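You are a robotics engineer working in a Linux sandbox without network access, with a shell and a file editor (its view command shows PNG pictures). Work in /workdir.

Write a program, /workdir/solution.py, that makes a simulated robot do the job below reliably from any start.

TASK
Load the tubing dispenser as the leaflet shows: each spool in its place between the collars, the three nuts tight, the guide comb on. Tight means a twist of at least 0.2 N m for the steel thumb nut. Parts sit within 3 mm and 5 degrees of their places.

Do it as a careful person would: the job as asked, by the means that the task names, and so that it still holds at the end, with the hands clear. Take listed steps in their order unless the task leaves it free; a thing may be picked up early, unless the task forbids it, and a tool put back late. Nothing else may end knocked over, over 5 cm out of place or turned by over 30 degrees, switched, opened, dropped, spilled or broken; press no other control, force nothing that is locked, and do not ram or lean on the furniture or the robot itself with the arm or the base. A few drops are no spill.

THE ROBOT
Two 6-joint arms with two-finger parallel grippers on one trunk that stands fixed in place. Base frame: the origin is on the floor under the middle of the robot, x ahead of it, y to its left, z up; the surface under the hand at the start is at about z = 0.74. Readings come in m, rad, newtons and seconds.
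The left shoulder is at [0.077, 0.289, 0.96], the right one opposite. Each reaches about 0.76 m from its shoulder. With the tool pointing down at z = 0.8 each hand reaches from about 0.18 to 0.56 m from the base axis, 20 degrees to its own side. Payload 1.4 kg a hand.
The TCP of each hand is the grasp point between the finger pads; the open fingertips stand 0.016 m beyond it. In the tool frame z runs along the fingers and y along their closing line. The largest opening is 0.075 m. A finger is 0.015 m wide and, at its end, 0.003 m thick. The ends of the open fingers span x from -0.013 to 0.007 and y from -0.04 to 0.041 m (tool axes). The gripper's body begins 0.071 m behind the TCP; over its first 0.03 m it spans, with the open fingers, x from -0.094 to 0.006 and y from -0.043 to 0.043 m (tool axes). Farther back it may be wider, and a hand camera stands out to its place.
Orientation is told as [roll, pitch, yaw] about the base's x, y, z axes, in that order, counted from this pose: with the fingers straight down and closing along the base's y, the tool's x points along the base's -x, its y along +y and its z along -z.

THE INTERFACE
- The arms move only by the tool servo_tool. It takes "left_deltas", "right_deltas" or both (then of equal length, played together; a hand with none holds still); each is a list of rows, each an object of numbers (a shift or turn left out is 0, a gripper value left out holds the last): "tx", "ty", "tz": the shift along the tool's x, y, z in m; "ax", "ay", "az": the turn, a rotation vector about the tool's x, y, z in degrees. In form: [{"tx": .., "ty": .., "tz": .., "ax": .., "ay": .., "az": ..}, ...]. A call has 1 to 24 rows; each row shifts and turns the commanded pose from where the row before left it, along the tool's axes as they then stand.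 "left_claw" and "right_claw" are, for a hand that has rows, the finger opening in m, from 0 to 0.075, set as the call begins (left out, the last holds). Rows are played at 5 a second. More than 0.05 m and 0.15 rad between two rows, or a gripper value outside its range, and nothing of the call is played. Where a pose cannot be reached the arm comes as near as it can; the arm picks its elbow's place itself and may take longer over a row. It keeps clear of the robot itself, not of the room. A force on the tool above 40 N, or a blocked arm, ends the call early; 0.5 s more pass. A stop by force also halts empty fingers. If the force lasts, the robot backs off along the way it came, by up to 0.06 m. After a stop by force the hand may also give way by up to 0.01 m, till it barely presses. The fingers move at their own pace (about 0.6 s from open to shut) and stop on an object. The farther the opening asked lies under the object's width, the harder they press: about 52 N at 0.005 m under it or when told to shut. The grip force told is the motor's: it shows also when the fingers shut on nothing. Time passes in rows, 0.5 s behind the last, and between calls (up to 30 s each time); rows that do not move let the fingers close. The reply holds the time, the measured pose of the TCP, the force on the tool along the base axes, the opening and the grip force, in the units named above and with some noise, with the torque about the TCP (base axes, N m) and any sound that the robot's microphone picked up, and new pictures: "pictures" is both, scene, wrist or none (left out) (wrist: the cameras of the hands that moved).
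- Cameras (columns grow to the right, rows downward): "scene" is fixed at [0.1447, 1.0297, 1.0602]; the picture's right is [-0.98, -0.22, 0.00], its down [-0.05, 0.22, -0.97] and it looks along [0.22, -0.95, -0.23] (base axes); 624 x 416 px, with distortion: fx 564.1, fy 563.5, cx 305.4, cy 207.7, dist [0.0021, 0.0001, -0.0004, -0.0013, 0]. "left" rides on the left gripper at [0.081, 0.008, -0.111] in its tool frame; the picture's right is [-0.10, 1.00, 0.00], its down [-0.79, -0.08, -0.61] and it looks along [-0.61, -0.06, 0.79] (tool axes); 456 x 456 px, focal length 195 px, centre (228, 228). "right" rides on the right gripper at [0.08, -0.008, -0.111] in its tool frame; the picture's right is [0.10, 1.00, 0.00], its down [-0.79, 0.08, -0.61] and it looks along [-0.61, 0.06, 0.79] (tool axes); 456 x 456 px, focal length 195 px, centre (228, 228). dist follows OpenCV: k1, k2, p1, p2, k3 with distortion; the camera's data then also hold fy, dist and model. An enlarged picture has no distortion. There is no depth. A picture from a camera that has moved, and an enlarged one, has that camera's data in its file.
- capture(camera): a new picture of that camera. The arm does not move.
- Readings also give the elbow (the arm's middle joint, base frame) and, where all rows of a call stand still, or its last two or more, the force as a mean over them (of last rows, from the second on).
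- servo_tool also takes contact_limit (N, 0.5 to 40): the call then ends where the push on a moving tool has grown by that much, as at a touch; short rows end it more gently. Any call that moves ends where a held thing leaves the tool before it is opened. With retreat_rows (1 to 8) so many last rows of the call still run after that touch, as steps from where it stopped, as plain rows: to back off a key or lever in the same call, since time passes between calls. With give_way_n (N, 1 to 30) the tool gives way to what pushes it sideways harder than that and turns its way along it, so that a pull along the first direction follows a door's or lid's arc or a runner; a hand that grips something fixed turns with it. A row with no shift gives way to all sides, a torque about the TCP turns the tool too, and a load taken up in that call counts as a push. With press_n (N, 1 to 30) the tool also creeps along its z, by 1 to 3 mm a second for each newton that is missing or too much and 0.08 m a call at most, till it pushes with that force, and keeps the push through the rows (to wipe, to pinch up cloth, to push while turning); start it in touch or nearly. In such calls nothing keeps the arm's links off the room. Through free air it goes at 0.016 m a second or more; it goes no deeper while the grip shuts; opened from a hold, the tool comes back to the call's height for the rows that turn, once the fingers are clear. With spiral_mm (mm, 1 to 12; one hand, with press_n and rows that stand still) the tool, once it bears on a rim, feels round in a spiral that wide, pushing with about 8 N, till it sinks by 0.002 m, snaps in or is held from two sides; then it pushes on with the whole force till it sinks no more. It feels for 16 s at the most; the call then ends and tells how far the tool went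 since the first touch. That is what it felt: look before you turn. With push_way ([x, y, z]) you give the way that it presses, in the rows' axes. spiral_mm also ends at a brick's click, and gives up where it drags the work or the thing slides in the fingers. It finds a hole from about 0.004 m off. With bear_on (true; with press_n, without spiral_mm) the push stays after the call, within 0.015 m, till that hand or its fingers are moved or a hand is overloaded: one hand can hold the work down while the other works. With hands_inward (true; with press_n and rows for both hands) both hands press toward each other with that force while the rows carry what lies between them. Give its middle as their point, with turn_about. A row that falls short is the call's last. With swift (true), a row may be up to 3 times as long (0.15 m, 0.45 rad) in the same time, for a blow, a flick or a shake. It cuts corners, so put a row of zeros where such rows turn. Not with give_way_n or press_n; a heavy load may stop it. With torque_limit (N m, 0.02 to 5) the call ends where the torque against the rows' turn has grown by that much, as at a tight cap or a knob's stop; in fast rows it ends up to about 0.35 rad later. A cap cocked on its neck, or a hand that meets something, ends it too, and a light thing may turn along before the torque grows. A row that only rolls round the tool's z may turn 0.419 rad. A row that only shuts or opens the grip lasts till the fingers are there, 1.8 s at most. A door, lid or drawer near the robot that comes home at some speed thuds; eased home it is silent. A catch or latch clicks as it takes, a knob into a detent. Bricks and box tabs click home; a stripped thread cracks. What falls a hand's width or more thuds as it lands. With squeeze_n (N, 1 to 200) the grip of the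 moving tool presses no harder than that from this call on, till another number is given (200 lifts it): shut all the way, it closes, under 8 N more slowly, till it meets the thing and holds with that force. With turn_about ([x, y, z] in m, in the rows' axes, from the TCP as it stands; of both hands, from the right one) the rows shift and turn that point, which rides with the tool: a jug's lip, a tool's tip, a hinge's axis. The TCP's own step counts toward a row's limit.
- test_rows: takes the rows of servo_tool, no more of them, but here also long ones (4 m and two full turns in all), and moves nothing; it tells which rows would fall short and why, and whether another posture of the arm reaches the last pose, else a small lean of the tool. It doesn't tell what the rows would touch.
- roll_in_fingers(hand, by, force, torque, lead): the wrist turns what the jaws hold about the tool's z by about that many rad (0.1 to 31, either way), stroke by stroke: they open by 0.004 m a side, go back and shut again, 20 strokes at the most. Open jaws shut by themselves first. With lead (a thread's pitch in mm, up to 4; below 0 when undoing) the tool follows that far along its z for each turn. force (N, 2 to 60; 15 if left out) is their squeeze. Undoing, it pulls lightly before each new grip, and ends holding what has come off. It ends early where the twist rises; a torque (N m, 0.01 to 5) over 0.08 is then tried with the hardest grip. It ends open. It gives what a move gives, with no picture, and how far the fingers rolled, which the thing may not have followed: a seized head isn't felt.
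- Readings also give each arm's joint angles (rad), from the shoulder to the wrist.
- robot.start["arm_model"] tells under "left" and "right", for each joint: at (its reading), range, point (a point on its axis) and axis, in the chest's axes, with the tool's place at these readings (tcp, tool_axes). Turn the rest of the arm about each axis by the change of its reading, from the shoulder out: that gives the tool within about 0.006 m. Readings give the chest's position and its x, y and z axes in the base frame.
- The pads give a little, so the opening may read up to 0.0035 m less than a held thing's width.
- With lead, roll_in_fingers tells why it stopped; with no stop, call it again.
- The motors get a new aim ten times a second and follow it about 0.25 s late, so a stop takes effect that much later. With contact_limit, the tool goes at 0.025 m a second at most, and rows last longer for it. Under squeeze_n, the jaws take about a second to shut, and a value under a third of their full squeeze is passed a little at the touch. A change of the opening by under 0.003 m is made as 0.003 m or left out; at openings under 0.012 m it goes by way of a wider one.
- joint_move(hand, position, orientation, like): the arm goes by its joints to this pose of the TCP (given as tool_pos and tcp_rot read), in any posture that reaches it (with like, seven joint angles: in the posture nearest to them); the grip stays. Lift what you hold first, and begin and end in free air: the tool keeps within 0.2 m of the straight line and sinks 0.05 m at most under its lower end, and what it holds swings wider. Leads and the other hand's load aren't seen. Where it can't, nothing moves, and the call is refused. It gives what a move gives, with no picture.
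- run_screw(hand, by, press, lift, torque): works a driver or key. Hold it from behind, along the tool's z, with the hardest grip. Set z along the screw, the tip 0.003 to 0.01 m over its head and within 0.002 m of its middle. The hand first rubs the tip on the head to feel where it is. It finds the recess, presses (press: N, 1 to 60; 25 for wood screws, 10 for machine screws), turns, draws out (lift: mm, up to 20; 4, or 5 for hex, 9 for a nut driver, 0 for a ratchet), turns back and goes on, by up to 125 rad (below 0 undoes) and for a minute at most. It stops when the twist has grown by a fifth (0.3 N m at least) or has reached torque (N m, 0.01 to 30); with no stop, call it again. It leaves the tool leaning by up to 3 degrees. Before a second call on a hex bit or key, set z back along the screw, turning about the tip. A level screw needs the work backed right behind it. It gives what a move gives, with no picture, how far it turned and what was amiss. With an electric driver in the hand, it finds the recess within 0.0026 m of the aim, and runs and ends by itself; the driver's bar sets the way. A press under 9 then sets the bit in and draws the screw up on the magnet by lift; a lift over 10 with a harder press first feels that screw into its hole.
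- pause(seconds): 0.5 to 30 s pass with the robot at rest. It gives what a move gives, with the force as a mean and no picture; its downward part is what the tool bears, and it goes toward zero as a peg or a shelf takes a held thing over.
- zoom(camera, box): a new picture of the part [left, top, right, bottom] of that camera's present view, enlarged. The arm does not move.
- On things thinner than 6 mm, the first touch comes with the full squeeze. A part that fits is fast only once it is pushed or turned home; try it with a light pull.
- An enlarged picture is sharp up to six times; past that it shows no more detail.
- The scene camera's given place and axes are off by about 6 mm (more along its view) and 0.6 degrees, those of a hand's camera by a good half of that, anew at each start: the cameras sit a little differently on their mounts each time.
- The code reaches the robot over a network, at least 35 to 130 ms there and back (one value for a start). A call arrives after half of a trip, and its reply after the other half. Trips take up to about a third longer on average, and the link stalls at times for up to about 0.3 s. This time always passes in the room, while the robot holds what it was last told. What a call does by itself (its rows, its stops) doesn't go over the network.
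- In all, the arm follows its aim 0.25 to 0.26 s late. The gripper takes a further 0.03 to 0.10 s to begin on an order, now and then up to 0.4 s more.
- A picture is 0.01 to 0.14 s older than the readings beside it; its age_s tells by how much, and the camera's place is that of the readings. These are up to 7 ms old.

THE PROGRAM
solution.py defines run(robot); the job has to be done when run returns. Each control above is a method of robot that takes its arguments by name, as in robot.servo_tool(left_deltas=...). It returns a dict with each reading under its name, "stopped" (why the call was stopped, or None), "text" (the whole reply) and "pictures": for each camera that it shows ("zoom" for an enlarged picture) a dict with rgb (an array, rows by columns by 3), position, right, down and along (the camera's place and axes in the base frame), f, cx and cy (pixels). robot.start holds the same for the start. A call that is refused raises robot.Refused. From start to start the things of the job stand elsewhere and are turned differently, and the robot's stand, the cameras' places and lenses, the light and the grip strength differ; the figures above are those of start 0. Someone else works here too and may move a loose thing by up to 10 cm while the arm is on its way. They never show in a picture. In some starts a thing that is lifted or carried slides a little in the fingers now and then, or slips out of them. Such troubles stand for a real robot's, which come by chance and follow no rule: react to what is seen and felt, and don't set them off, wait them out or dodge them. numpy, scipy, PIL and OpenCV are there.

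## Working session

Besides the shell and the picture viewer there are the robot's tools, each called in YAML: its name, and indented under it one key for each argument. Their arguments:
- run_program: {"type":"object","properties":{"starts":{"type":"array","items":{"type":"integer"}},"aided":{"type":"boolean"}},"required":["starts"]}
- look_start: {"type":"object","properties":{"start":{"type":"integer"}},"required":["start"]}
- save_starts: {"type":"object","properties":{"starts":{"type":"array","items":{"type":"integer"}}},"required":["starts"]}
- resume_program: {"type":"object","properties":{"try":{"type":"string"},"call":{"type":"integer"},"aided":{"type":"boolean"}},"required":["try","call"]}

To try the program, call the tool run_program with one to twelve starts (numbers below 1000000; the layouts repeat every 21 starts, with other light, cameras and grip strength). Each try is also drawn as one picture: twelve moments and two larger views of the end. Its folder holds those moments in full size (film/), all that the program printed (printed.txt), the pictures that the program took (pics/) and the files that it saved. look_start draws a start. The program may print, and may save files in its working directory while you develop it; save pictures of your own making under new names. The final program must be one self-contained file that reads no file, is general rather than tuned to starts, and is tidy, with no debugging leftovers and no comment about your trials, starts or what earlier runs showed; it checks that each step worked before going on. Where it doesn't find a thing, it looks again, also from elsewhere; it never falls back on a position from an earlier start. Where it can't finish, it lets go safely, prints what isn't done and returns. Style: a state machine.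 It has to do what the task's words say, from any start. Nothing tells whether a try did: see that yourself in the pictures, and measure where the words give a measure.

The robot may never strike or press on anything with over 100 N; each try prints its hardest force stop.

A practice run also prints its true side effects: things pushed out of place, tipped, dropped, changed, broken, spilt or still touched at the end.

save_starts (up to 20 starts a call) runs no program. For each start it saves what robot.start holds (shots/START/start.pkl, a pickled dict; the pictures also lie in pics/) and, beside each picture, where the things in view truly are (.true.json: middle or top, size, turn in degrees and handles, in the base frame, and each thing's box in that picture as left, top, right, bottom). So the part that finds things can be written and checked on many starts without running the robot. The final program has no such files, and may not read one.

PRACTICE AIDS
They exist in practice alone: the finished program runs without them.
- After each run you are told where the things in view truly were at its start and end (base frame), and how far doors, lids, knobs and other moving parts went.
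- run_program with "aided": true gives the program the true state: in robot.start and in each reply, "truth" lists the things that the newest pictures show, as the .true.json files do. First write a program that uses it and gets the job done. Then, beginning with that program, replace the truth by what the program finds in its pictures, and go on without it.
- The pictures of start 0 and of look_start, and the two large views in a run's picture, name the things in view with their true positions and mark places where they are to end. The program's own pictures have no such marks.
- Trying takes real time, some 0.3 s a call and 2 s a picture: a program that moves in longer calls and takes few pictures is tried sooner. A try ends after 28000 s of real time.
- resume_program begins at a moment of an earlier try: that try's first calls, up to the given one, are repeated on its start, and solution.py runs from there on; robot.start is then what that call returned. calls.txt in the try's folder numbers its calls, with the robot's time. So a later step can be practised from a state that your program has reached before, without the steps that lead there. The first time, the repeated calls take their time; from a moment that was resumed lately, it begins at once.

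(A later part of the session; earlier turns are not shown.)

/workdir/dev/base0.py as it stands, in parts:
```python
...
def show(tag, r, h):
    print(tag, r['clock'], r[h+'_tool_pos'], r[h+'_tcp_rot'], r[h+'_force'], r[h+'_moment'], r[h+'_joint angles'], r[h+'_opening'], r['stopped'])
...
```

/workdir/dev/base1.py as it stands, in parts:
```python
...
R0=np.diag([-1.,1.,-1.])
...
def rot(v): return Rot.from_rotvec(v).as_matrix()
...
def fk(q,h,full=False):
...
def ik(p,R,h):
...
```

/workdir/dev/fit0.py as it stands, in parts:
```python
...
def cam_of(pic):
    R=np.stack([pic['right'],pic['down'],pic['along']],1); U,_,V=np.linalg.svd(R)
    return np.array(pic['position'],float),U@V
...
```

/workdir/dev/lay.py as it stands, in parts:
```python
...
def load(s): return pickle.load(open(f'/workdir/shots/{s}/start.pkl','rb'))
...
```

View /workdir/tmp/m.png

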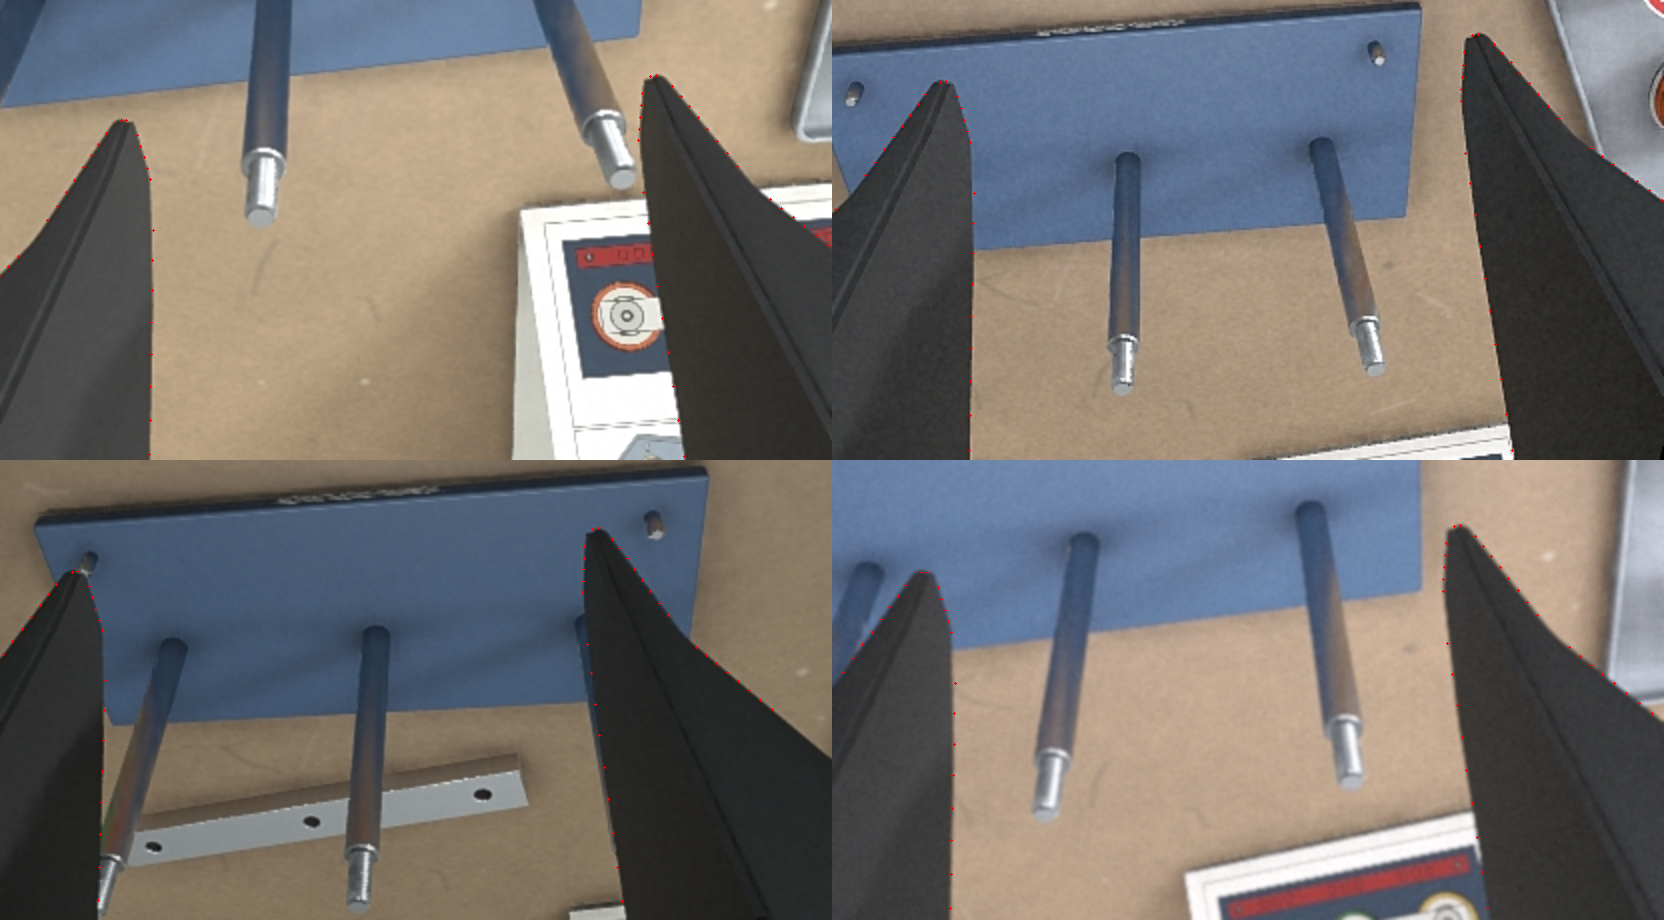

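```bash
cd /workdir; cat > tmp/mnt.py <<'E'
import sys; sys.path.insert(0,'dev')
from fit0 import *
np.set_printoptions(precision=5,suppress=True,linewidth=200)
def torque(q,h):
    p,R,pts,ax=fk(q,h,True)
    B,S,E,J,W,_=pts
    ms=[((S+E)/2,1.4,1),((E+J)/2,1.0,2),((J+W)/2,0.45,3),(W+R[:,2]*0.02,0.4,4),(W+R[:,2]*0.075,0.6,5)]
    return np.array([sum(m*9.81*np.cross(c-pts[j],-Z)@ax[j] for c,m,k in ms if k>=j) for j in range(6)])
import matplotlib
for h in ('left','right'):
    M=[];M2=[]
    for run in ('006_start0','006_start16'):
        D=pickle.load(open(f'runs/{run}/data.pkl','rb'))
        for L in D['log']:
            if L['h']!=h: continue
            r=L['r']; p,R=fk(np.delete(r[h+'_joint angles'],2),h); c,Rc=cam_of(L['pic'])
            M.append(np.r_[R.T@(c-p),Rot.from_matrix(R.T@Rc).as_rotvec()])
            M2.append(R.T@(np.array(r[h+'_tool_pos'])-p))
    print(h,np.mean(M,0),np.std(M,0),np.mean(M2,0),np.std(M2,0))
E
python3 tmp/mnt.py 2>&1 | tail -3; sed -i '/import matplotlib/d' tmp/mnt.py; cat >> tmp/mnt.py <<'E'
np.set_printoptions(precision=1,suppress=True,linewidth=200)
for run in ('006_start0','006_start16'):
  D=pickle.load(open(f'runs/{run}/data.pkl','rb'))
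  for h in ('left','right'):
    qp=None;rows=[]
    for L in D['log']:
        if L['h']!=h: continue
        q=np.delete(L['r'][h+'_joint angles'],2); qc=ik(*L['cmd'],h)[0]
        if qp is not None: rows.append((q-qp,qc-q,torque(q,h)))
        qp=q
    d,e,t=map(np.array,zip(*rows)); print(run,h)
    for j in range(6):
        k=np.abs(d[:,j])>0.02; s=np.sign(d[k,j]); tt=t[k,j]
        A=np.stack([np.ones(k.sum()),s,tt,s*np.abs(tt)],1); x=np.linalg.solve(A.T@A+np.diag([0,0,.3,.3]),A.T@e[k,j]*1000); res=e[k,j]*1000-A@x
        print('  ',j,k.sum(),x,'tau %.1f..%.1f'%(tt.min(),tt.max()),'mad %.1f sd %.1f'%(np.median(np.abs(res)),res.std()))
E
python3 tmp/mnt.py
```

```text
  File "/workdir/tmp/mnt.py", line 9, in <module>
    import matplotlib
ModuleNotFoundError: No module named 'matplotlib'
left [ 0.08025  0.00808 -0.11033 -0.49642 -0.54742  1.60186] [0.00036 0.00039 0.00023 0.00113 0.00108 0.00125] [ 0.00009 -0.00003  0.00003] [0.00033 0.00029 0.00022]
right [ 0.08108 -0.00766 -0.11009 -0.53345 -0.4841   1.41563] [0.00036 0.00025 0.00029 0.00107 0.00102 0.00136] [ 0.0001  -0.00002  0.00001] [0.00035 0.00029 0.00028]
006_start0 left
   0 33 [-0.3  3.5  0.   0. ] tau 0.0..0.0 mad 2.2 sd 3.3
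   1 33 [10.1  1.4 -1.4  1.4] tau 3.4..10.2 mad 5.2 sd 8.6
   2 35 [45.3 -1.  -9.4  1.4] tau 4.2..5.7 mad 5.6 sd 7.1
   3 33 [-1.7  8.7  8.6 -3.5] tau 0.0..1.0 mad 4.6 sd 5.8
   4 33 [-1.3  7.9 -4.4  3.5] tau -0.3..0.2 mad 2.0 sd 3.1
   5 33 [-0.3  7.2  0.   0. ] tau -0.0..0.0 mad 1.8 sd 3.1
006_start0 right
   0 30 [-1.1  3.5  0.   0. ] tau 0.0..0.0 mad 1.9 sd 2.5
   1 32 [-3.6 11.   0.8 -0. ] tau 3.2..11.5 mad 4.6 sd 9.8
   2 34 [19.8 29.2 -4.4 -4.2] tau 4.3..5.8 mad 6.0 sd 9.7
   3 35 [-4.8 12.1 13.7 -4.7] tau 0.1..1.0 mad 6.1 sd 10.1
   4 34 [-0.7  7.5  0.2  3.1] tau -0.2..0.2 mad 1.7 sd 2.2
   5 35 [ 1.3  7.6  0.  -0. ] tau -0.0..0.0 mad 2.3 sd 3.0
006_start16 left
   0 29 [0.4 3.8 0.  0. ] tau 0.0..0.0 mad 1.0 sd 1.5
   1 28 [ 36.9 -30.6  -3.3   4. ] tau 9.9..12.7 mad 8.5 sd 11.5
   2 34 [-42.9  42.    8.1  -6.4] tau 5.0..5.8 mad 9.7 sd 14.5
   3 35 [ 1.5  7.9  0.4 -1. ] tau 0.4..1.0 mad 7.9 sd 10.3
   4 32 [ 0.2  9.2  0.1 -1.4] tau -0.2..0.2 mad 1.7 sd 2.4
   5 35 [0.6 6.  0.  0. ] tau -0.0..0.0 mad 1.9 sd 2.3
006_start16 right
   0 31 [0.2 4.5 0.  0. ] tau 0.0..0.0 mad 1.1 sd 2.0
   1 31 [-41.7  12.3   3.9   0.1] tau 8.6..12.2 mad 5.7 sd 10.8
   2 33 [ 89.   -7.3 -17.5   3.3] tau 4.8..5.8 mad 5.5 sd 13.4
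   3 32 [5.  4.  4.  9.7] tau 0.1..1.1 mad 5.5 sd 8.5
   4 33 [ 2.1  8.2  1.9 -1.5] tau -0.2..0.2 mad 1.5 sd 2.4
   5 35 [-0.6  8.4  0.   0. ] tau -0.0..0.0 mad 1.1 sd 2.1
```

```bash
cd /workdir; cat > tmp/mnt2.py <<'E'
import sys; sys.path.insert(0,'dev')
from fit0 import *
np.set_printoptions(precision=2,suppress=True,linewidth=200)
MM=dict(left=([0.08025,0.00808,-0.11033],[-0.49642,-0.54742,1.60186]),right=([0.08108,-0.00766,-0.11009],[-0.53345,-0.4841,1.41563]))
for h in ('left','right'):
  for run in ('006_start0','006_start16'):
    D=pickle.load(open(f'runs/{run}/data.pkl','rb')); A=[];B=[];Q=[];Q2=[]
    for L in D['log']:
        if L['h']!=h: continue
        r=L['r']; q=np.delete(r[h+'_joint angles'],2); c,Rc=cam_of(L['pic']); R=Rc@rot(MM[h][1]).T; qc=ik(c-R@MM[h][0],R,h)[0]
        qt=ik(np.array(r[h+'_tool_pos']),Rot.from_euler('xyz',r[h+'_tcp_rot']).as_matrix()@R0,h)[0]
        A.append(q-qc); B.append(qt-qc); Q.append(q); Q2.append(qt)
    A=np.array(A)*1e3;B=np.array(B)*1e3
    print(h,run,'q-cam',A.mean(0),A.std(0),'\n   tool-cam',B.mean(0),B.std(0),'\n   q-tool',(A-B).std(0))
    for name,X in (('q',Q),('tool',Q2)): print('   quant',name,np.abs(np.exp(2j*np.pi*np.array(X)/np.radians(0.1)).mean(0)))
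E
python3 tmp/mnt2.py
```

```text
left 006_start0 q-cam [ 0.02 -0.86  1.27 -0.59 -0.3   0.9 ] [1.11 0.76 1.37 1.   0.77 1.27] 
   tool-cam [-0.04 -1.17  1.67 -0.8  -0.49  0.92] [1.09 0.81 1.7  1.39 0.95 1.37] 
   q-tool [0.86 0.75 1.28 1.15 0.85 0.95]
   quant q [0.58 0.62 0.57 0.64 0.66 0.49]
   quant tool [0.2  0.2  0.16 0.28 0.14 0.1 ]
left 006_start16 q-cam [ 0.3  -0.18 -0.06  0.14  0.62 -0.66] [0.76 1.54 2.4  1.66 0.67 0.84] 
   tool-cam [ 0.37 -0.25  0.59 -0.17  0.49 -0.78] [0.68 1.67 3.18 2.1  0.83 0.85] 
   q-tool [0.57 1.14 2.05 1.72 0.82 0.8 ]
   quant q [0.5  0.64 0.45 0.48 0.56 0.59]
   quant tool [0.04 0.06 0.19 0.26 0.14 0.17]
right 006_start0 q-cam [-0.07 -0.06 -0.37  0.69  0.38 -0.97] [0.8  1.49 2.27 1.3  0.74 0.72] 
   tool-cam [ 0.04 -0.39  0.46  0.29  0.44 -0.94] [0.7  1.92 3.05 1.9  0.83 0.89] 
   q-tool [0.57 1.12 1.53 1.34 0.87 0.83]
   quant q [0.6  0.61 0.59 0.51 0.6  0.57]
   quant tool [0.16 0.25 0.19 0.13 0.16 0.05]
right 006_start16 q-cam [-0.2   0.45 -0.61  0.14 -0.45  0.77] [0.57 1.36 2.34 1.08 0.57 0.59] 
   tool-cam [-0.33  0.19 -0.03 -0.18 -0.21  0.8 ] [0.52 1.72 3.22 1.82 1.06 0.85] 
   q-tool [0.57 1.03 1.9  1.52 1.08 0.98]
   quant q [0.54 0.53 0.53 0.49 0.45 0.58]
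   quant tool [0.13 0.09 0.2  0.11 0.17 0.16]
```

```bash
mkdir -p /workdir/src; cd /workdir; cat > src/a_geometry.py <<'E'
"""Loads the tubing dispenser as its leaflet shows.

The arms are soft and their readings are degrees off, so all fine work is steered by the hand
cameras: one Kalman filter holds the errors of both arms and the poses of all things, and is
corrected by fitting the things' edges to each picture. A state machine takes the leaflet's
steps one by one, and checks each before it goes on.
"""
import cv2
import numpy as np

MM = 0.001
DEG = np.pi / 180
UP = np.array([0.0, 0.0, 1.0])
TABLE = 0.74


# ---------------------------------------------------------------- frames (4 x 4 matrices)

def rot(vector):
    return cv2.Rodrigues(np.array(vector, float))[0]


def rotvec(matrix):
    return cv2.Rodrigues(np.ascontiguousarray(matrix[:3, :3]))[0].ravel()


def frame(place=(0, 0, 0), axes=np.eye(3)):
    pose = np.eye(4)
    pose[:3, :3], pose[:3, 3] = axes, place
    return pose


def standing(x, y, z, yaw=0.0):
    return frame((x, y, z), rot(UP * yaw))


def inverse(pose):
    return frame(-pose[:3, 3] @ pose[:3, :3], pose[:3, :3].T)


def transform(pose, points):
    return np.asarray(points) @ pose[:3, :3].T + pose[:3, 3]


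def shifted(pose, shift):
    return frame(pose[:3, 3] + shift, pose[:3, :3])


def lifted(pose, height):
    return shifted(pose, UP * height)


def turned(pose, vector, about):
    turn = rot(vector)
    return frame(about + turn @ (pose[:3, 3] - about), turn @ pose[:3, :3])


def between(first, last, part):
    turn = rotvec(first[:3, :3].T @ last[:3, :3])
    return frame(first[:3, 3] + part * (last[:3, 3] - first[:3, 3]), first[:3, :3] @ rot(part * turn))


def gap(first, last):
    """Distance and angle between two poses."""
    return length(last[:3, 3] - first[:3, 3]), length(rotvec(first[:3, :3].T @ last[:3, :3]))


def length(vector):
    return float(np.linalg.norm(vector))


def wrap(angle, period=2 * np.pi):
    return (angle + period / 2) % period - period / 2


def yaw_of(pose):
    return np.arctan2(-pose[0, 1], pose[1, 1])


def lean_of(pose):
    return np.arccos(np.clip(pose[2, 2], -1, 1))


def hand_axes(yaw, tilt):
    """Tool axes with a level closing line and the fingers tilted from straight down toward yaw."""
    return rot(UP * yaw) @ rot((0, -tilt, 0)) @ np.diag([-1.0, 1.0, -1.0])


def twists(points, axes):
    """Velocity at the origin and spin (6 x n) of unit turns about these axes through these points."""
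    return np.concatenate([np.cross(points, axes), axes], axis=-1).T


def free_twists(pose, axes):
    """Twists of the shifts along, and the turns about, these axes at the origin of pose."""
    return np.hstack([np.vstack([axes, np.zeros((3, 3))]), twists(pose[:3, 3], axes.T)])


# ---------------------------------------------------------------- kinematics of one arm

SHOULDER = np.array([0.06, 0.3, 0.96])
SHOULDER_OUT, UPPER_ARM, FOREARM, WRIST, ELBOW_BEND = 0.02, 0.264, 0.2522, 0.0741, 0.2402
WRIST_TO_TCP = np.array([0.0439, 0.0, 0.1662])
LOWEST = np.array([-2.583, -1.536, 0.035, -1.536, 0.035, -2.059])
HIGHEST = np.array([3.019, 2.059, 3.054, 1.536, 3.107, 2.059])
LINK_WEIGHTS = np.array([13.7, 9.8, 4.4, 3.9, 5.9])


def arm_plane(azimuth):
    cos, sin = np.cos(azimuth), np.sin(azimuth)
    return np.array([cos, sin, 0.0]), np.array([-sin, cos, 0.0])


def forward(q, side):
    """Tool pose, and a point on and the direction of each joint's axis; side is 1 on the left."""
    out, across = arm_plane(-side * q[0])

    def ray(angle):
        return np.sin(angle) * out + np.cos(angle) * UP

    root = SHOULDER * (1, side, 1)
    shoulder = root + SHOULDER_OUT * out
    elbow = shoulder + UPPER_ARM * ray(q[1])
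    knuckle = elbow + FOREARM * ray(q[1] + q[2] - ELBOW_BEND)
    pitch = q[1] + q[2] + q[3]
    wrist = knuckle + WRIST * ray(pitch)
    swing = side * ray(pitch - np.pi / 2)
    axes = (rot(swing * (q[4] - np.pi / 2)) @ np.stack([-side * swing, across, ray(pitch)], 1)
            @ rot(-side * q[5] * UP))
    return (frame(wrist + axes @ WRIST_TO_TCP, axes),
            np.array([root, shoulder, elbow, knuckle, wrist, wrist]),
            np.array([-side * UP, across, across, across, swing, -side * axes[:, 2]]))


def backward(pose, side):
    """Joint angles for a tool pose, and how much farther the arm could stretch."""
    axes = pose[:3, :3]
    wrist = pose[:3, 3] - axes @ WRIST_TO_TCP - SHOULDER * (1, side, 1)
    azimuth = np.arctan2(wrist[1], wrist[0])
    out, across = arm_plane(azimuth)
    pitch = np.arctan2(axes[:, 2] @ out, axes[2, 2]) % (2 * np.pi)
    along, normal = np.sin(pitch) * out + np.cos(pitch) * UP, np.sin(pitch) * UP - np.cos(pitch) * out
    swing = np.arcsin(np.clip(axes[:, 2] @ across, -1, 1))
    far, high = wrist @ out - SHOULDER_OUT - WRIST * np.sin(pitch), wrist[2] - WRIST * np.cos(pitch)
    span = np.hypot(far, high)
    bend = np.arccos(np.clip((span ** 2 - UPPER_ARM ** 2 - FOREARM ** 2) / (2 * UPPER_ARM * FOREARM), -1, 1))
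    raised = np.arctan2(far, high) - np.arctan2(FOREARM * np.sin(bend), UPPER_ARM + FOREARM * np.cos(bend))
    roll = (rot(normal * swing) @ np.stack([-normal, across, along], 1)).T @ axes
    q = np.array([-side * azimuth, raised, bend + ELBOW_BEND, pitch - raised - bend - ELBOW_BEND,
                  np.pi / 2 + side * swing, -side * np.arctan2(roll[1, 0], roll[0, 0])])
    return q, UPPER_ARM + FOREARM - span


def gravity_torques(q, side):
    pose, points, axes = forward(q, side)
    centres = np.vstack([(points[1:4] + points[2:5]) / 2, points[4] + np.outer([0.02, 0.075], pose[:3, 2])])
    levers = centres[None] - points[:, None]
    torques = levers[..., 0] * axes[:, 1:2] - levers[..., 1] * axes[:, :1]
    return (np.triu(torques, -1) * LINK_WEIGHTS).sum(1)


E
cat > src/b_shapes.py <<'E'
# ---------------------------------------------------------------- shapes

class Drum:
    """An upright cylinder."""

    def __init__(self, radius, low, high, x=0.0, y=0.0, ends=(True, True)):
        self.radius, self.low, self.high = radius * MM, low * MM, high * MM
        self.middle, self.ends = np.array([x, y]) * MM, ends

    def outlines(self, eye):
        lines = [circle(self.radius, z, *self.middle) for z, seen in zip((self.low, self.high), self.ends) if seen]
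        away = eye[:2] - self.middle
        if length(away) > self.radius:
            for sign in (-1, 1):
                angle = np.arctan2(away[1], away[0]) + sign * np.arccos(self.radius / length(away))
                x, y = self.middle + self.radius * np.array([np.cos(angle), np.sin(angle)])
                lines.append(straight((x, y, self.low), (x, y, self.high), (np.cos(angle), np.sin(angle), 0)))
        return lines

    def hides(self, points, eye, grow):
        start, way = points[:, :2] - self.middle, eye - points
        a, b = (way[:, :2] ** 2).sum(1) + 1e-12, (start * way[:, :2]).sum(1)
        root = np.sqrt(np.maximum(b * b - a * ((start ** 2).sum(1) - (self.radius + grow) ** 2), 0))
        caps = np.sort((np.array([[self.low - grow], [self.high + grow]]) - points[:, 2]) / (way[:, 2] + 1e-12), 0)
        return np.maximum((-b - root) / a, caps[0]).clip(0) < np.minimum((-b + root) / a, caps[1]).clip(None, 1)

    def distance(self, points):
        sideways = np.linalg.norm(points[:, :2] - self.middle, axis=1) - self.radius
        return outside(np.stack([sideways, np.maximum(self.low - points[:, 2], points[:, 2] - self.high)], 1))


class Block:
    """A convex solid, given by its faces' outward normals and their distances from the origin."""

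    def __init__(self, normals, offsets):
        scale = np.linalg.norm(normals, axis=1)
        self.normals, self.offsets = np.array(normals) / scale[:, None], np.array(offsets) * MM / scale

    def outlines(self, eye):
        return []

    def hides(self, points, eye, grow):
        rate = (eye - points) @ self.normals.T + 1e-12
        crossing = (self.offsets + grow - points @ self.normals.T) / rate
        return np.where(rate < 0, crossing, 0).max(1).clip(0) < np.where(rate > 0, crossing, 1).min(1).clip(None, 1)

    def distance(self, points):
        return outside(points @ self.normals.T - self.offsets)


class Box(Block):
    """A box; with a tint, only its contour is sought, as the border of that colour."""

    def __init__(self, xs, ys, zs, tint=None):
        self.limits, self.tint = np.array([xs, ys, zs]) * MM, tint
        super().__init__(np.vstack([-np.eye(3), np.eye(3)]), [-xs[0], -ys[0], -zs[0], xs[1], ys[1], zs[1]])

    def outlines(self, eye):
        lines = []
        for along, a, b in ((0, 1, 2), (1, 2, 0), (2, 0, 1)):
            for i, j in ((0, 0), (0, 1), (1, 0), (1, 1)):
                ends, out = np.zeros((2, 3)), np.zeros(3)
                ends[:, along], ends[:, a], ends[:, b] = self.limits[along], self.limits[a, i], self.limits[b, j]
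                out[a], out[b] = 2 * i - 1, 2 * j - 1
                facing = np.count_nonzero((eye - ends[0]) * out > 0)
                if facing == 1 or (facing == 2 and self.tint is None):
                    lines.append(straight(*ends, out, self.tint))
        return lines


def outside(excesses):
    return np.linalg.norm(excesses.clip(0), axis=1) + excesses.max(1).clip(None, 0)


def line(points, tangents, outward, tint=None):
    """Edge samples as rows of: point, tangent, outward direction, colour that falls off outward."""
    columns = points, tangents, outward, (0, 0, 0) if tint is None else tint
    return np.hstack([np.broadcast_to(column, points.shape) for column in columns])


def circle(radius, z, x=0.0, y=0.0, tint=None):
    angles = np.linspace(0, 2 * np.pi, int(16 + 1.4 * radius / MM), endpoint=False)
    outward = np.stack([np.cos(angles), np.sin(angles), 0 * angles], 1)
    return line((x, y, z) + radius * outward, np.cross(UP, outward), outward, tint)


def straight(start, end, outward, tint=None):
    span = np.subtract(end, start)
    count = int(np.clip(length(span) / (2.5 * MM), 2, 40))
    return line(start + np.outer((np.arange(count) + 0.5) / count, span), span / length(span), outward, tint)


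class Shape:
    """Solids and further edges (holes, printed rings), about the middle of the thing's underside."""

    def __init__(self, solids, marks=(), width=0, height=0, reach=None):
        self.solids, self.marks = solids, list(marks)
        self.width, self.height = width * MM, height * MM
        self.round = reach is None
        self.reach = self.width / 2 if self.round else reach * MM

    def outlines(self, eye):
        return [edge for solid in self.solids for edge in solid.outlines(eye)] + self.marks


def holes(radius, height, ys=(0,), tint=None):
    return [circle(radius * MM, z * MM, 0, y * MM, tint) for y in ys for z in (0, height)]


def collar(width, height):
    return Shape([Drum(width / 2, 0, height)], holes(7.2, height), width, height)


def finger_solids(opening):
    """The fingers and the gripper's body in the tool's frame."""
    half = opening / 2 / MM
    solids = [Box((-100, 14), (-70, 70), (-100, -52))]
    for s in (-1, 1):
        sides = [(0, -s, 0), (1, 0, 0.11), (-1, 0, 0.66), (0, 0, 1), (0, 0, -1)]
        solids.append(Block(sides + [(0, s, 0.09)], [-half, 7.7, 18.2, 16, 15, half + 4.3]))
        solids.append(Block(sides + [(0, s, 0.42)], [-half, 8, 18.2, -15, 60, half - 0.7]))
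    return solids


def finger_shape(opening):
    """The outline of the fingers' ends as the hand's camera sees it."""
    corners = np.array([(-31.4, 0, -20.2), (-7.9, 0, 15.65), (5.85, 0, 15.9), (5.85, 2.87, 15.9),
                        (9.3, 5.6, -15.5), (10.4, 10.9, -31.2)]) * MM + (0, opening / 2, 0)
    marks = []
    for mirror in ((1, -1, 1), (1, 1, 1)):
        for start, end, outward in zip(corners, corners[1:], ((0, -1, 0), (0, -1, 0), UP, (0, 1, 0), (0, 1, 0))):
            trim = 0.15 * (end - start)
            marks.append(straight((start + trim) * mirror, (end - trim) * mirror, np.multiply(outward, mirror), DARK))
    return Shape([], marks, reach=60)


BLUISH, REDDISH, DARK = (-0.9, 0, 0.9), (0.9, -0.9, 0), (-0.58, -0.58, -0.58)
RODS = (88, 0, -88)
PLATE_TOP, ROD_SHOULDER, ROD_TOP = 10, 126, 146
PIN_X, PIN_YS, PIN_TOP = -50, (110, -110), 22
TEETH = [rod + offset for rod in (70, 0, -70) for offset in (-15, -5, 5, 15)]

BASE = Shape(
    [Box((-65, 45), (-130, 130), (2, PLATE_TOP), BLUISH)]
    + [Drum(6, PLATE_TOP, ROD_SHOULDER, y=y, ends=(False, True)) for y in RODS]
    + [Drum(3.85, ROD_SHOULDER, ROD_TOP - 1, y=y, ends=(False, False)) for y in RODS]
    + [Drum(3, PLATE_TOP, PIN_TOP - 1, PIN_X, y, ends=(False, False)) for y in PIN_YS],
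    [circle(3 * MM, ROD_TOP * MM, 0, y * MM) for y in RODS], 110, ROD_TOP, reach=146)
SPOOL = Shape([Drum(28, 34, 36, ends=(False, True)), Drum(26.5, 2, 34, ends=(False, False)),
               Drum(28, 0, 2, ends=(True, False))], holes(7.2, 36), 56, 36)
NUT = Shape([Drum(12.8, 5, 15), Drum(8, 0, 5, ends=(True, False))], holes(4.2, 15), 26, 15)
BAR = Shape([Box((-13, 13), (-108, 108), (0, 12))], holes(4.7, 12, RODS), 26, 12, reach=109)
COMB = Shape([Box((-8, 8), (-120, 120), (0, 12), REDDISH)]
             + [Box((-4, 4), (y - 2.5, y + 2.5), (12, 30), REDDISH) for y in TEETH],
             holes(3.6, 12, PIN_YS), 16, 30, reach=121)
SHAPES = {"base": BASE, "brass collar": collar(26, 12), "spacer": collar(28, 18), "white collar": collar(32, 12),
          "spool": SPOOL, "nut": NUT, "bar": BAR, "comb": COMB}


E
cat > src/c_belief.py <<'E'
# ---------------------------------------------------------------- what is believed of arms and things

class Belief:
    """The joint covariance of the errors of all members: arms and things."""

    def __init__(self):
        self.cov, self.members = np.zeros((0, 0)), []

    def enrol(self, member, sigmas):
        known = len(self.cov)
        self.cov = np.pad(self.cov, (0, len(sigmas)))
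        self.members.append(member)
        member.index = np.arange(known, len(self.cov))
        self.renew(member.index, sigmas)

    def renew(self, index, sigmas, keep=0.0):
        """Lets these errors keep only a part of what is known of them, and adds this much doubt."""
        self.cov[index, :] *= keep
        self.cov[:, index] *= keep
        self.cov[index, index] += np.square(sigmas)

    def correct(self, step):
        for member in self.members:
            member.correct(step[member.index])


RESTING = np.array([4 * MM, 4 * MM, 0.15 * MM, 0.05 * DEG, 0.05 * DEG, 2 * DEG])


class Thing:
    """A rigid thing; its pose is in the base frame, or in the tool frame of the arm that holds it."""

    def __init__(self, belief, kind, shape):
        self.belief, self.kind, self.shape = belief, kind, shape
        self.pose, self.holder, self.known = np.eye(4), None, False
        belief.enrol(self, RESTING)

    def settle(self, pose, sigmas=RESTING, holder=None):
        self.pose = pose if holder is None else inverse(holder.tool()) @ pose
        self.holder, self.known = holder, True
        self.belief.renew(self.index, sigmas)

    def correct(self, step):
        self.pose = frame(self.pose[:3, 3] + step[:3], rot(step[3:]) @ self.pose[:3, :3])

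    def world(self):
        return self.pose if self.holder is None else self.holder.tool() @ self.pose

    def place(self):
        return self.world()[:3, 3]

    def twists(self):
        """How the thing moves with each error of the belief."""
        if self.holder is None:
            matrix, axes = np.zeros((6, len(self.belief.cov))), np.eye(3)
        else:
            matrix, axes = self.holder.twists(), self.holder.tool()[:3, :3]
        matrix[:, self.index] = free_twists(self.world(), axes)
        return matrix


CAMERA_MOUNTS = {"left": frame((0.0803, 0.008, -0.1103), rot((-0.4964, -0.5476, 1.6018))),
                 "right": frame((0.0807, -0.008, -0.1101), rot((-0.5332, -0.4842, 1.4155)))}
OFFSET, LOCAL, BACKLASH, SAG, STAND, MOUNT = (slice(6 * i, 6 * i + 6) for i in range(6))
LOCAL_SIGMA = 0.09 * DEG
USUAL_ERRORS = np.concatenate([
    np.array([0, 0, 0, 1.5, 0, 0]) * DEG, np.zeros(6), np.array([-15, -4, -1, -3, -9, -6]) * DEG / 100,
    np.array([0, 0.03, 0.05, 0.3, 0.7, 0]) * DEG, np.zeros(12)])
ERROR_SIGMAS = np.concatenate([
    np.array([0.7, 1, 1, 2.2, 1.6, 1.6]) * DEG, np.full(6, LOCAL_SIGMA), np.full(6, 0.04 * DEG),
    np.array([0.01, 0.05, 0.1, 0.4, 0.6, 0.01]) * DEG,
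    [2 * MM] * 3, [0.3 * DEG] * 3, [3 * MM] * 3, [0.3 * DEG] * 3])


class ArmModel:
    """Where an arm truly is, given its joint readings and the errors learnt so far."""

    def __init__(self, belief, name):
        self.belief, self.name, self.side = belief, name, 1 if name == "left" else -1
        self.errors, self.q, self.way, self.opening = USUAL_ERRORS.copy(), None, np.zeros(6), 0.075
        belief.enrol(self, ERROR_SIGMAS)
        self.fingers = Thing(belief, "fingers", finger_shape(self.opening))

    def read(self, reply):
        q = np.delete(reply[self.name + "_joint angles"], 2)
        if self.q is not None and np.abs(q - self.q).max() > 0.0025:
            keep = 0.9 * np.exp(-length(q - self.q) / 0.6)
            self.errors[LOCAL] *= keep
            self.belief.renew(self.index[LOCAL], np.full(6, LOCAL_SIGMA * np.sqrt(1 - keep ** 2)), keep)
        self.q, self.opening = q, reply[self.name + "_opening"]

    def correct(self, step):
        self.errors += step

    def misreading(self, q, way):
        errors = self.errors
        return errors[OFFSET] + errors[LOCAL] + errors[BACKLASH] * way + errors[SAG] * gravity_torques(q, self.side)

    def stand(self):
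        errors = self.errors[STAND]
        return turned(frame(errors[:3]), errors[3:], SHOULDER * (1, self.side, 1))

    def tool(self):
        return self.stand() @ forward(self.q + self.misreading(self.q, self.way), self.side)[0]

    def hand(self):
        """The pose of the point between the pads."""
        return self.fingers.world()

    def mount(self):
        errors = self.errors[MOUNT]
        return turned(shifted(CAMERA_MOUNTS[self.name], errors[:3]), errors[3:],
                      CAMERA_MOUNTS[self.name][:3, 3] + errors[:3])

    def camera(self):
        return self.tool() @ self.mount()

    def solve(self, hand, way=0.0):
        """The readings at which the hand truly has this pose, and the reach to spare."""
        q, spare = backward(inverse(self.stand()) @ hand @ inverse(self.fingers.pose), self.side)
        q = q - self.misreading(q, way)
        return q, min(spare, 0.15 * (q - LOWEST).min(), 0.15 * (HIGHEST - q).min())

    def twists(self, of_camera=False):
        _, points, axes = forward(self.q + self.misreading(self.q, self.way), self.side)
        joints = twists(points, axes)
        matrix = np.zeros((6, len(self.belief.cov)))
        matrix[:, self.index] = np.hstack([
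            joints, joints, joints * self.way, joints * gravity_torques(self.q, self.side),
            free_twists(frame(points[0]), np.eye(3)), free_twists(self.camera(), self.tool()[:3, :3]) * of_camera])
        return matrix


E
cat > src/d_vision.py <<'E'
# ---------------------------------------------------------------- fitting edges to a picture

def sample(image, pixels):
    pixels = pixels.astype(np.float32).reshape(len(pixels), -1, 2)
    return cv2.remap(image, pixels, None, cv2.INTER_LINEAR, borderMode=cv2.BORDER_REPLICATE)


def gradients(rgb):
    smooth = cv2.GaussianBlur(rgb.astype(np.float32), (0, 0), 0.7)
    return cv2.Scharr(smooth, -1, 1, 0, scale=1 / 32), cv2.Scharr(smooth, -1, 0, 1, scale=1 / 32)


def edge_field(dx, dy):
    """For each pixel, cosine and sine of twice the edge's direction, scaled by how clear the edge is."""
    xx, yy, xy = (dx * dx).sum(2), (dy * dy).sum(2), (dx * dy).sum(2)
    around = cv2.GaussianBlur(xx + yy, (0, 0), 3)
    return np.dstack([xx - yy, 2 * xy]) / (xx + yy + 0.4 * around + 40)[..., None]


def doubled(normals):
    return np.stack([normals[:, 0] ** 2 - normals[:, 1] ** 2, 2 * normals[:, 0] * normals[:, 1]], 1)


class Edges:
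    """The edge samples of some things that a view should show."""

    def __init__(self, view, things, others):
        self.view, self.things = view, things
        eye = view.arm.camera()[:3, 3]
        rows, owners, groups = [], [], []
        for number, thing in enumerate(things):
            for samples in thing.shape.outlines(transform(inverse(thing.world()), eye)):
                rows.append(samples)
                owners += [number] * len(samples)
                groups += [len(rows)] * len(samples)
        self.rows, self.owners = np.vstack(rows), np.array(owners)
        self.project()
        seen = view.shows(self.points, self.pixels, others, things, self.owners)
        groups = np.array(groups)[seen]
        self.rows, self.owners = self.rows[seen], self.owners[seen]
        self.shares = np.minimum(1, 6 / np.bincount(groups)[groups]) if seen.any() else np.zeros(0)
        self.project()

    def project(self):
        poses = np.array([thing.world() for thing in self.things])[self.owners]
        offsets, tangents, outward = (np.einsum("nij,nj->ni", poses[:, :3, :3], self.rows[:, k:k + 3])
                                      for k in (0, 3, 6))
        self.points = offsets + poses[:, :3, 3]
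        self.pixels, self.depths, self.slopes = self.view.project(self.points)
        along = np.einsum("nij,nj->ni", self.slopes, tangents)
        normals = along[:, ::-1] * (1, -1) / (np.linalg.norm(along, axis=1, keepdims=True) + 1e-9)
        inward = np.einsum("ni,nij,nj->n", normals, self.slopes, outward) < 0
        self.normals = np.where(inward[:, None], -normals, normals)

    def jacobian(self, directions):
        """How far each sample moves along its direction in the picture with each error of the belief."""
        push = np.einsum("ni,nij->nj", directions, self.slopes)
        wrenches = np.hstack([push, np.cross(self.points, push)])
        camera = self.view.arm.twists(of_camera=True)
        matrix = np.zeros((len(push), camera.shape[1]))
        for number in np.unique(self.owners):
            own = self.owners == number
            matrix[own] = wrenches[own] @ (self.things[number].twists() - camera)
        return matrix

    def match(self, reach):
        """For each sample, the distance along its normal to the likeliest edge, and its clearness."""
        steps = np.arange(-reach - 1, reach + 1.01, 0.5)
        pixels = self.pixels[:, None] + steps[:, None] * self.normals[:, None]
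        dx, dy = sample(self.view.dx, pixels), sample(self.view.dy, pixels)
        nx, ny = self.normals.T[..., None, None]
        across, along, tints = dx * nx + dy * ny, dy * nx - dx * ny, self.rows[:, None, 9:]
        strength = np.where(tints.any(2), -(across * tints).sum(2) - 0.5 * np.abs((along * tints).sum(2)),
                            np.linalg.norm(across, axis=2) - 0.5 * np.linalg.norm(along, axis=2))
        before, middle, after = strength[:, :-2], strength[:, 1:-1], strength[:, 2:]
        merit = np.sqrt(middle.clip(0)) * np.exp(-0.5 * (steps[1:-1] / reach) ** 2) * (middle >= before) * (middle > after)
        best = np.arange(len(merit)), merit.argmax(1)
        bend = np.minimum(before[best] - 2 * middle[best] + after[best], -1e-6)
        distances = steps[1:-1][best[1]] + 0.25 * np.clip((before[best] - after[best]) / bend, -1, 1)
        return distances, np.clip((middle[best] - 2) / 10, 0, 1) * (merit[best] > 0)


class View:
    """A picture from a hand's camera, taken with the arm where it now is."""

    def __init__(self, arm, picture):
        self.arm, self.belief = arm, arm.belief
        self.rgb, self.f = np.ascontiguousarray(picture["rgb"]), picture["f"]
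        self.centre = np.array([picture["cx"], picture["cy"]]) - 0.5
        self.dx, self.dy = gradients(self.rgb)
        self.field = edge_field(self.dx, self.dy)

    def project(self, points):
        """Pixels and depths of points, and how the pixels change with the points."""
        camera = self.arm.camera()
        local = transform(inverse(camera), points)
        depths = np.maximum(local[:, 2], 1e-3)
        flat = local[:, :2] / depths[:, None]
        slopes = (camera[:3, :2].T - flat[..., None] * camera[:3, 2]) * (self.f / depths)[:, None, None]
        return self.centre + self.f * flat, depths, slopes

    def shows(self, points, pixels, others, things=(), owners=None):
        """Which points lie in the picture, hidden neither by the hand nor by a thing."""
        seen = ((pixels > 3) & (pixels < np.array(self.rgb.shape[1::-1]) - 4)).all(1)
        eye = self.arm.camera()[:3, 3]
        screens = [(thing, thing.shape.solids) for thing in dict.fromkeys([*others, *things])]
        if self.arm.fingers not in things:
            screens.append((self.arm.fingers, finger_solids(self.arm.opening)))
        for thing, solids in screens:
            into = inverse(thing.world())
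            local, viewpoint = transform(into, points[seen]), transform(into, eye)
            own = owners[seen] == things.index(thing) if thing in things else np.zeros(len(local), bool)
            grow = np.where(own, -0.3 * MM, 0.7 * MM)
            hidden = np.zeros(len(local), bool)
            for solid in solids:
                hidden |= solid.hides(local, viewpoint, grow if isinstance(solid, Drum) else grow[:, None])
            seen[seen] = ~hidden
        return seen

    def search(self, things, others):
        """The correction, within the belief's doubt, that best lays the things' edges on the picture's."""
        edges = Edges(self, things, others)
        root = np.linalg.cholesky(self.belief.cov)
        count = len(edges.rows)
        if count < 8:
            return np.zeros(len(root))
        moves = np.stack([edges.jacobian(np.tile(axis, (count, 1))) @ root for axis in np.eye(2)], 1)
        _, sizes, ways = np.linalg.svd(moves.reshape(2 * count, -1) / np.sqrt(count), full_matrices=False)
        ways, sizes = ways[sizes > 0.4][:6], sizes[sizes > 0.4][:6]
        if not len(ways) or sizes[0] < 1.2:
            return np.zeros(len(root))
        some = np.linspace(0, count - 1, min(count, 250)).astype(int)
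        moves, pixels, wanted = (moves[some] @ ways.T).reshape(-1, len(ways)), edges.pixels[some], doubled(edges.normals[some])
        random = np.random.default_rng(0)
        guesses, blur = random.normal(0, 1.4, (6000, len(ways))), np.clip(sizes[0] / 4, 1.5, 5)
        for _ in range(5):
            field = cv2.GaussianBlur(self.field, (0, 0), blur)
            found = sample(field, pixels + (guesses @ moves.T).reshape(len(guesses), -1, 2))
            merit = np.einsum("gni,ni->g", found, wanted) / len(some) * max(blur, 1.5) - 0.004 * (guesses ** 2).sum(1)
            best = guesses[np.argsort(-merit)[:40]]
            guesses = np.vstack([best, best.repeat(50, 0) + random.normal(0, 1, (2000, len(ways))) * np.minimum(0.6 * blur / sizes, 0.6)])
            blur = max(0.6 * blur, 0.8)
        return root @ ways.T @ best[0]

    def align(self, things, others, total):
        """Gauss-Newton steps from the correction total on; gives the new total, information and scores."""
        prior = np.linalg.inv(self.belief.cov)
        information, edges = prior, None
        for reach in (4, 3, 2.5, 2, 1.5):
            if edges is None or reach == 2.5:
                edges = Edges(self, things, others)
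            if len(edges.rows) < 4:
                return total, prior, {thing: (0.0, 0) for thing in things}
            misses, clearness = edges.match(reach)
            jacobian, step = edges.jacobian(edges.normals), np.zeros(len(prior))
            noise = np.hypot(0.5, 0.2 * MM * self.f / edges.depths)
            for _ in range(3):
                left = misses - jacobian @ step
                weights = edges.shares * clearness / noise ** 2 / (1 + (left / np.maximum(noise, reach / 3)) ** 2)
                information = prior + jacobian.T @ (jacobian * weights[:, None])
                step = np.linalg.solve(information, jacobian.T @ (weights * misses) - prior @ total)
            self.belief.correct(step)
            total = total + step
            edges.project()
        hits = np.sqrt(clearness) * (np.abs(misses - jacobian @ step) < 1.3 * noise)
        self.last = edges, hits
        return total, information, {thing: (hits[own].mean() if own.any() else 0.0, own.sum())
                                    for number, thing in enumerate(things) for own in [edges.owners == number]}

    def fit(self, things, others, sought=()):
        """Corrects the belief by the things that the picture bears out; gives (score, samples) of each."""
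        scores = {}
        while things:
            total = np.zeros(len(self.belief.cov))
            sought = [thing for thing in sought if thing in things]
            if sought:
                total = self.search(sought, others)
                self.belief.correct(total)
            total, information, found = self.align(things, others, total)
            scores.update(found)
            if not any(count and score < FAIR_SCORE for score, count in found.values()):
                cov = np.linalg.inv(information)
                self.belief.cov = (cov + cov.T) / 2
                break
            self.belief.correct(-total)
            things = [thing for thing in things if found[thing][0] >= FAIR_SCORE]
        return scores


FAIR_SCORE = 0.3


E
cat > dev/lib.py <<'E'
import glob, sys, pickle, time
import numpy as np, cv2
np.set_printoptions(precision=2,suppress=True,linewidth=220)
for _f in sorted(glob.glob('/workdir/src/*.py')): exec(compile(open(_f).read(),_f,'exec'),globals())
def draw(view,k=2):
    im=cv2.resize(view.rgb,None,fx=k,fy=k,interpolation=cv2.INTER_CUBIC)
    if hasattr(view,'last'):
        e,h=view.last
        for (u,v),w in zip(e.pixels,h): cv2.circle(im,(int((u+.5)*k),int((v+.5)*k)),1,(0,255,0) if w>0.4 else (255,0,0),-1)
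    return im
def save(name,ims,cols=2):
    ims=list(ims)
    while len(ims)%cols: ims.append(np.zeros_like(ims[0]))
    cv2.imwrite(name,np.vstack([np.hstack(ims[i:i+cols]) for i in range(0,len(ims),cols)])[...,::-1])
def kind_of(name):
    for k,v in (('brass','brass collar'),('spacer','spacer'),('white','white collar'),('spool','spool'),('nut','nut'),('bar','bar'),('comb','comb')):
        if k in name: return v
E
cat > dev/t1.py <<'E'
import sys; sys.path.insert(0,'/workdir/dev')
from lib import *
import kin
for h,s in (('left',1),('right',-1)):
    q=np.array([.3,.4,1.4,1.0,1.2,.5]); T,P,A=forward(q,s); p,R,P2,A2=kin.fk(q,h,True)
    print(np.abs(T[:3,3]-p).max(),np.abs(T[:3,:3]-R).max(),np.abs(A-A2).max(),np.abs(backward(T,s)[0]-q).max(),gravity_torques(q,s))
for run,b in (('006_start0',(0.39,0.07)),('006_start16',(0.59,-0.018))):
    D=pickle.load(open(f'runs/{run}/data.pkl','rb')); st=pickle.load(open(f"shots/{run[9:]}/start.pkl",'rb'))
    B=Belief(); arms={h:ArmModel(B,h) for h in ('left','right')}
    base=Thing(B,'base',BASE); base.settle(standing(*b,TABLE),RESTING*[4,4,1,1,1,1]); things=[base]
    for t in D['truth']:
        k=kind_of(t['name']); th=Thing(B,k,SHAPES[k]); th.settle(standing(*t['centre'][:2],t['foot_top_z'][0],np.radians(t['yaw']-90) if k in('bar','comb') else 0),RESTING*[.1,.1,1,1,1,.3]); things.append(th)
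    ims=[]
    for h,a in arms.items():
        a.read(st); a.fingers.settle(a.tool(),[.5*MM]*3+[.2*DEG]*3,a); v=View(a,st['pictures'][h]); print(h,list(v.fit([a.fingers],[],[a.fingers]).values()),a.errors[MOUNT]*1e3); ims.append(draw(v))
    E={h:[] for h in arms}
    for i,L in enumerate(D['log']):
        a=arms[L['h']]; qp=a.q; a.read(L['r']); a.way=np.clip((a.q-qp)/0.003,-1,1); t0=time.time()
        v=View(a,L['pic']); h0=a.hand(); sc=v.fit(things,things,things); d=(a.hand()[:3,3]-h0[:3,3])*1e3; r=rotvec(a.hand()@inverse(h0))/DEG; E[L['h']].append(np.r_[d,r])
        if len(E[L['h']])<5 or i%12==0: print(i,L['h'],'%.2fs'%(time.time()-t0),d,r,' '.join('%s%.1f'%(t.kind[:2],s[0]) for t,s in sc.items() if s[1]>5))
        if i in (0,40): ims.append(draw(v))
    for h,a in arms.items():
        e=a.errors; print(run,h,'innov mad',np.median(np.abs(E[h][4:]),0),'max',np.max(np.abs(E[h][4:]),0),'\n  off',e[OFFSET]/DEG,'bl',e[BACKLASH]/DEG,'sag',e[SAG]/DEG,'\n  stand',e[STAND][:3]*1e3,e[STAND][3:]/DEG,'mount',e[MOUNT][:3]*1e3,e[MOUNT][3:]/DEG,'fingers',a.fingers.pose[:3,3]*1e3,rotvec(a.fingers.pose)/DEG)
    print('base',base.place()*1e3,yaw_of(base.pose)/DEG)
    save(f'tmp/m_{run}.png',ims)
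E
python3 dev/t1.py
```

```text
0.0 1.1102230246251565e-16 1.1102230246251565e-16 8.881784197001252e-16 [ 0.    8.45  5.28  0.46  0.18 -0.  ]
0.0 1.1102230246251565e-16 1.1102230246251565e-16 8.881784197001252e-16 [ 0.    8.45  5.28  0.46  0.18 -0.  ]
left [(np.float64(1.0), np.int64(58))] [ 2.68 -2.94  2.93  1.02  2.27  0.46]
right [(np.float64(0.9827586206896551), np.int64(58))] [-0.39  1.34 -3.04  4.1  -2.24 -1.87]Traceback (most recent call last):
  File "/workdir/dev/t1.py", line 19, in <module>
    v=View(a,L['pic']); h0=a.hand(); sc=v.fit(things,things,things); d=(a.hand()[:3,3]-h0[:3,3])*1e3; r=rotvec(a.hand()@inverse(h0))/DEG; E[L['h']].append(np.r_[d,r])
                                        ~~~~~^^^^^^^^^^^^^^^^^^^^^^
  File "/workdir/src/d_vision.py", line 177, in fit
    total = self.search(sought, others)
  File "/workdir/src/d_vision.py", line 122, in search
    edges = Edges(self, things, others)
  File "/workdir/src/d_vision.py", line 38, in __init__
    seen = view.shows(self.points, self.pixels, others, things, self.owners)
  File "/workdir/src/d_vision.py", line 116, in shows
    hidden |= solid.hides(local, viewpoint, grow if isinstance(solid, Drum) else grow[:, None])
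ValueError: non-broadcastable output operand with shape (847,) doesn't match the broadcast shape (1,847)
```

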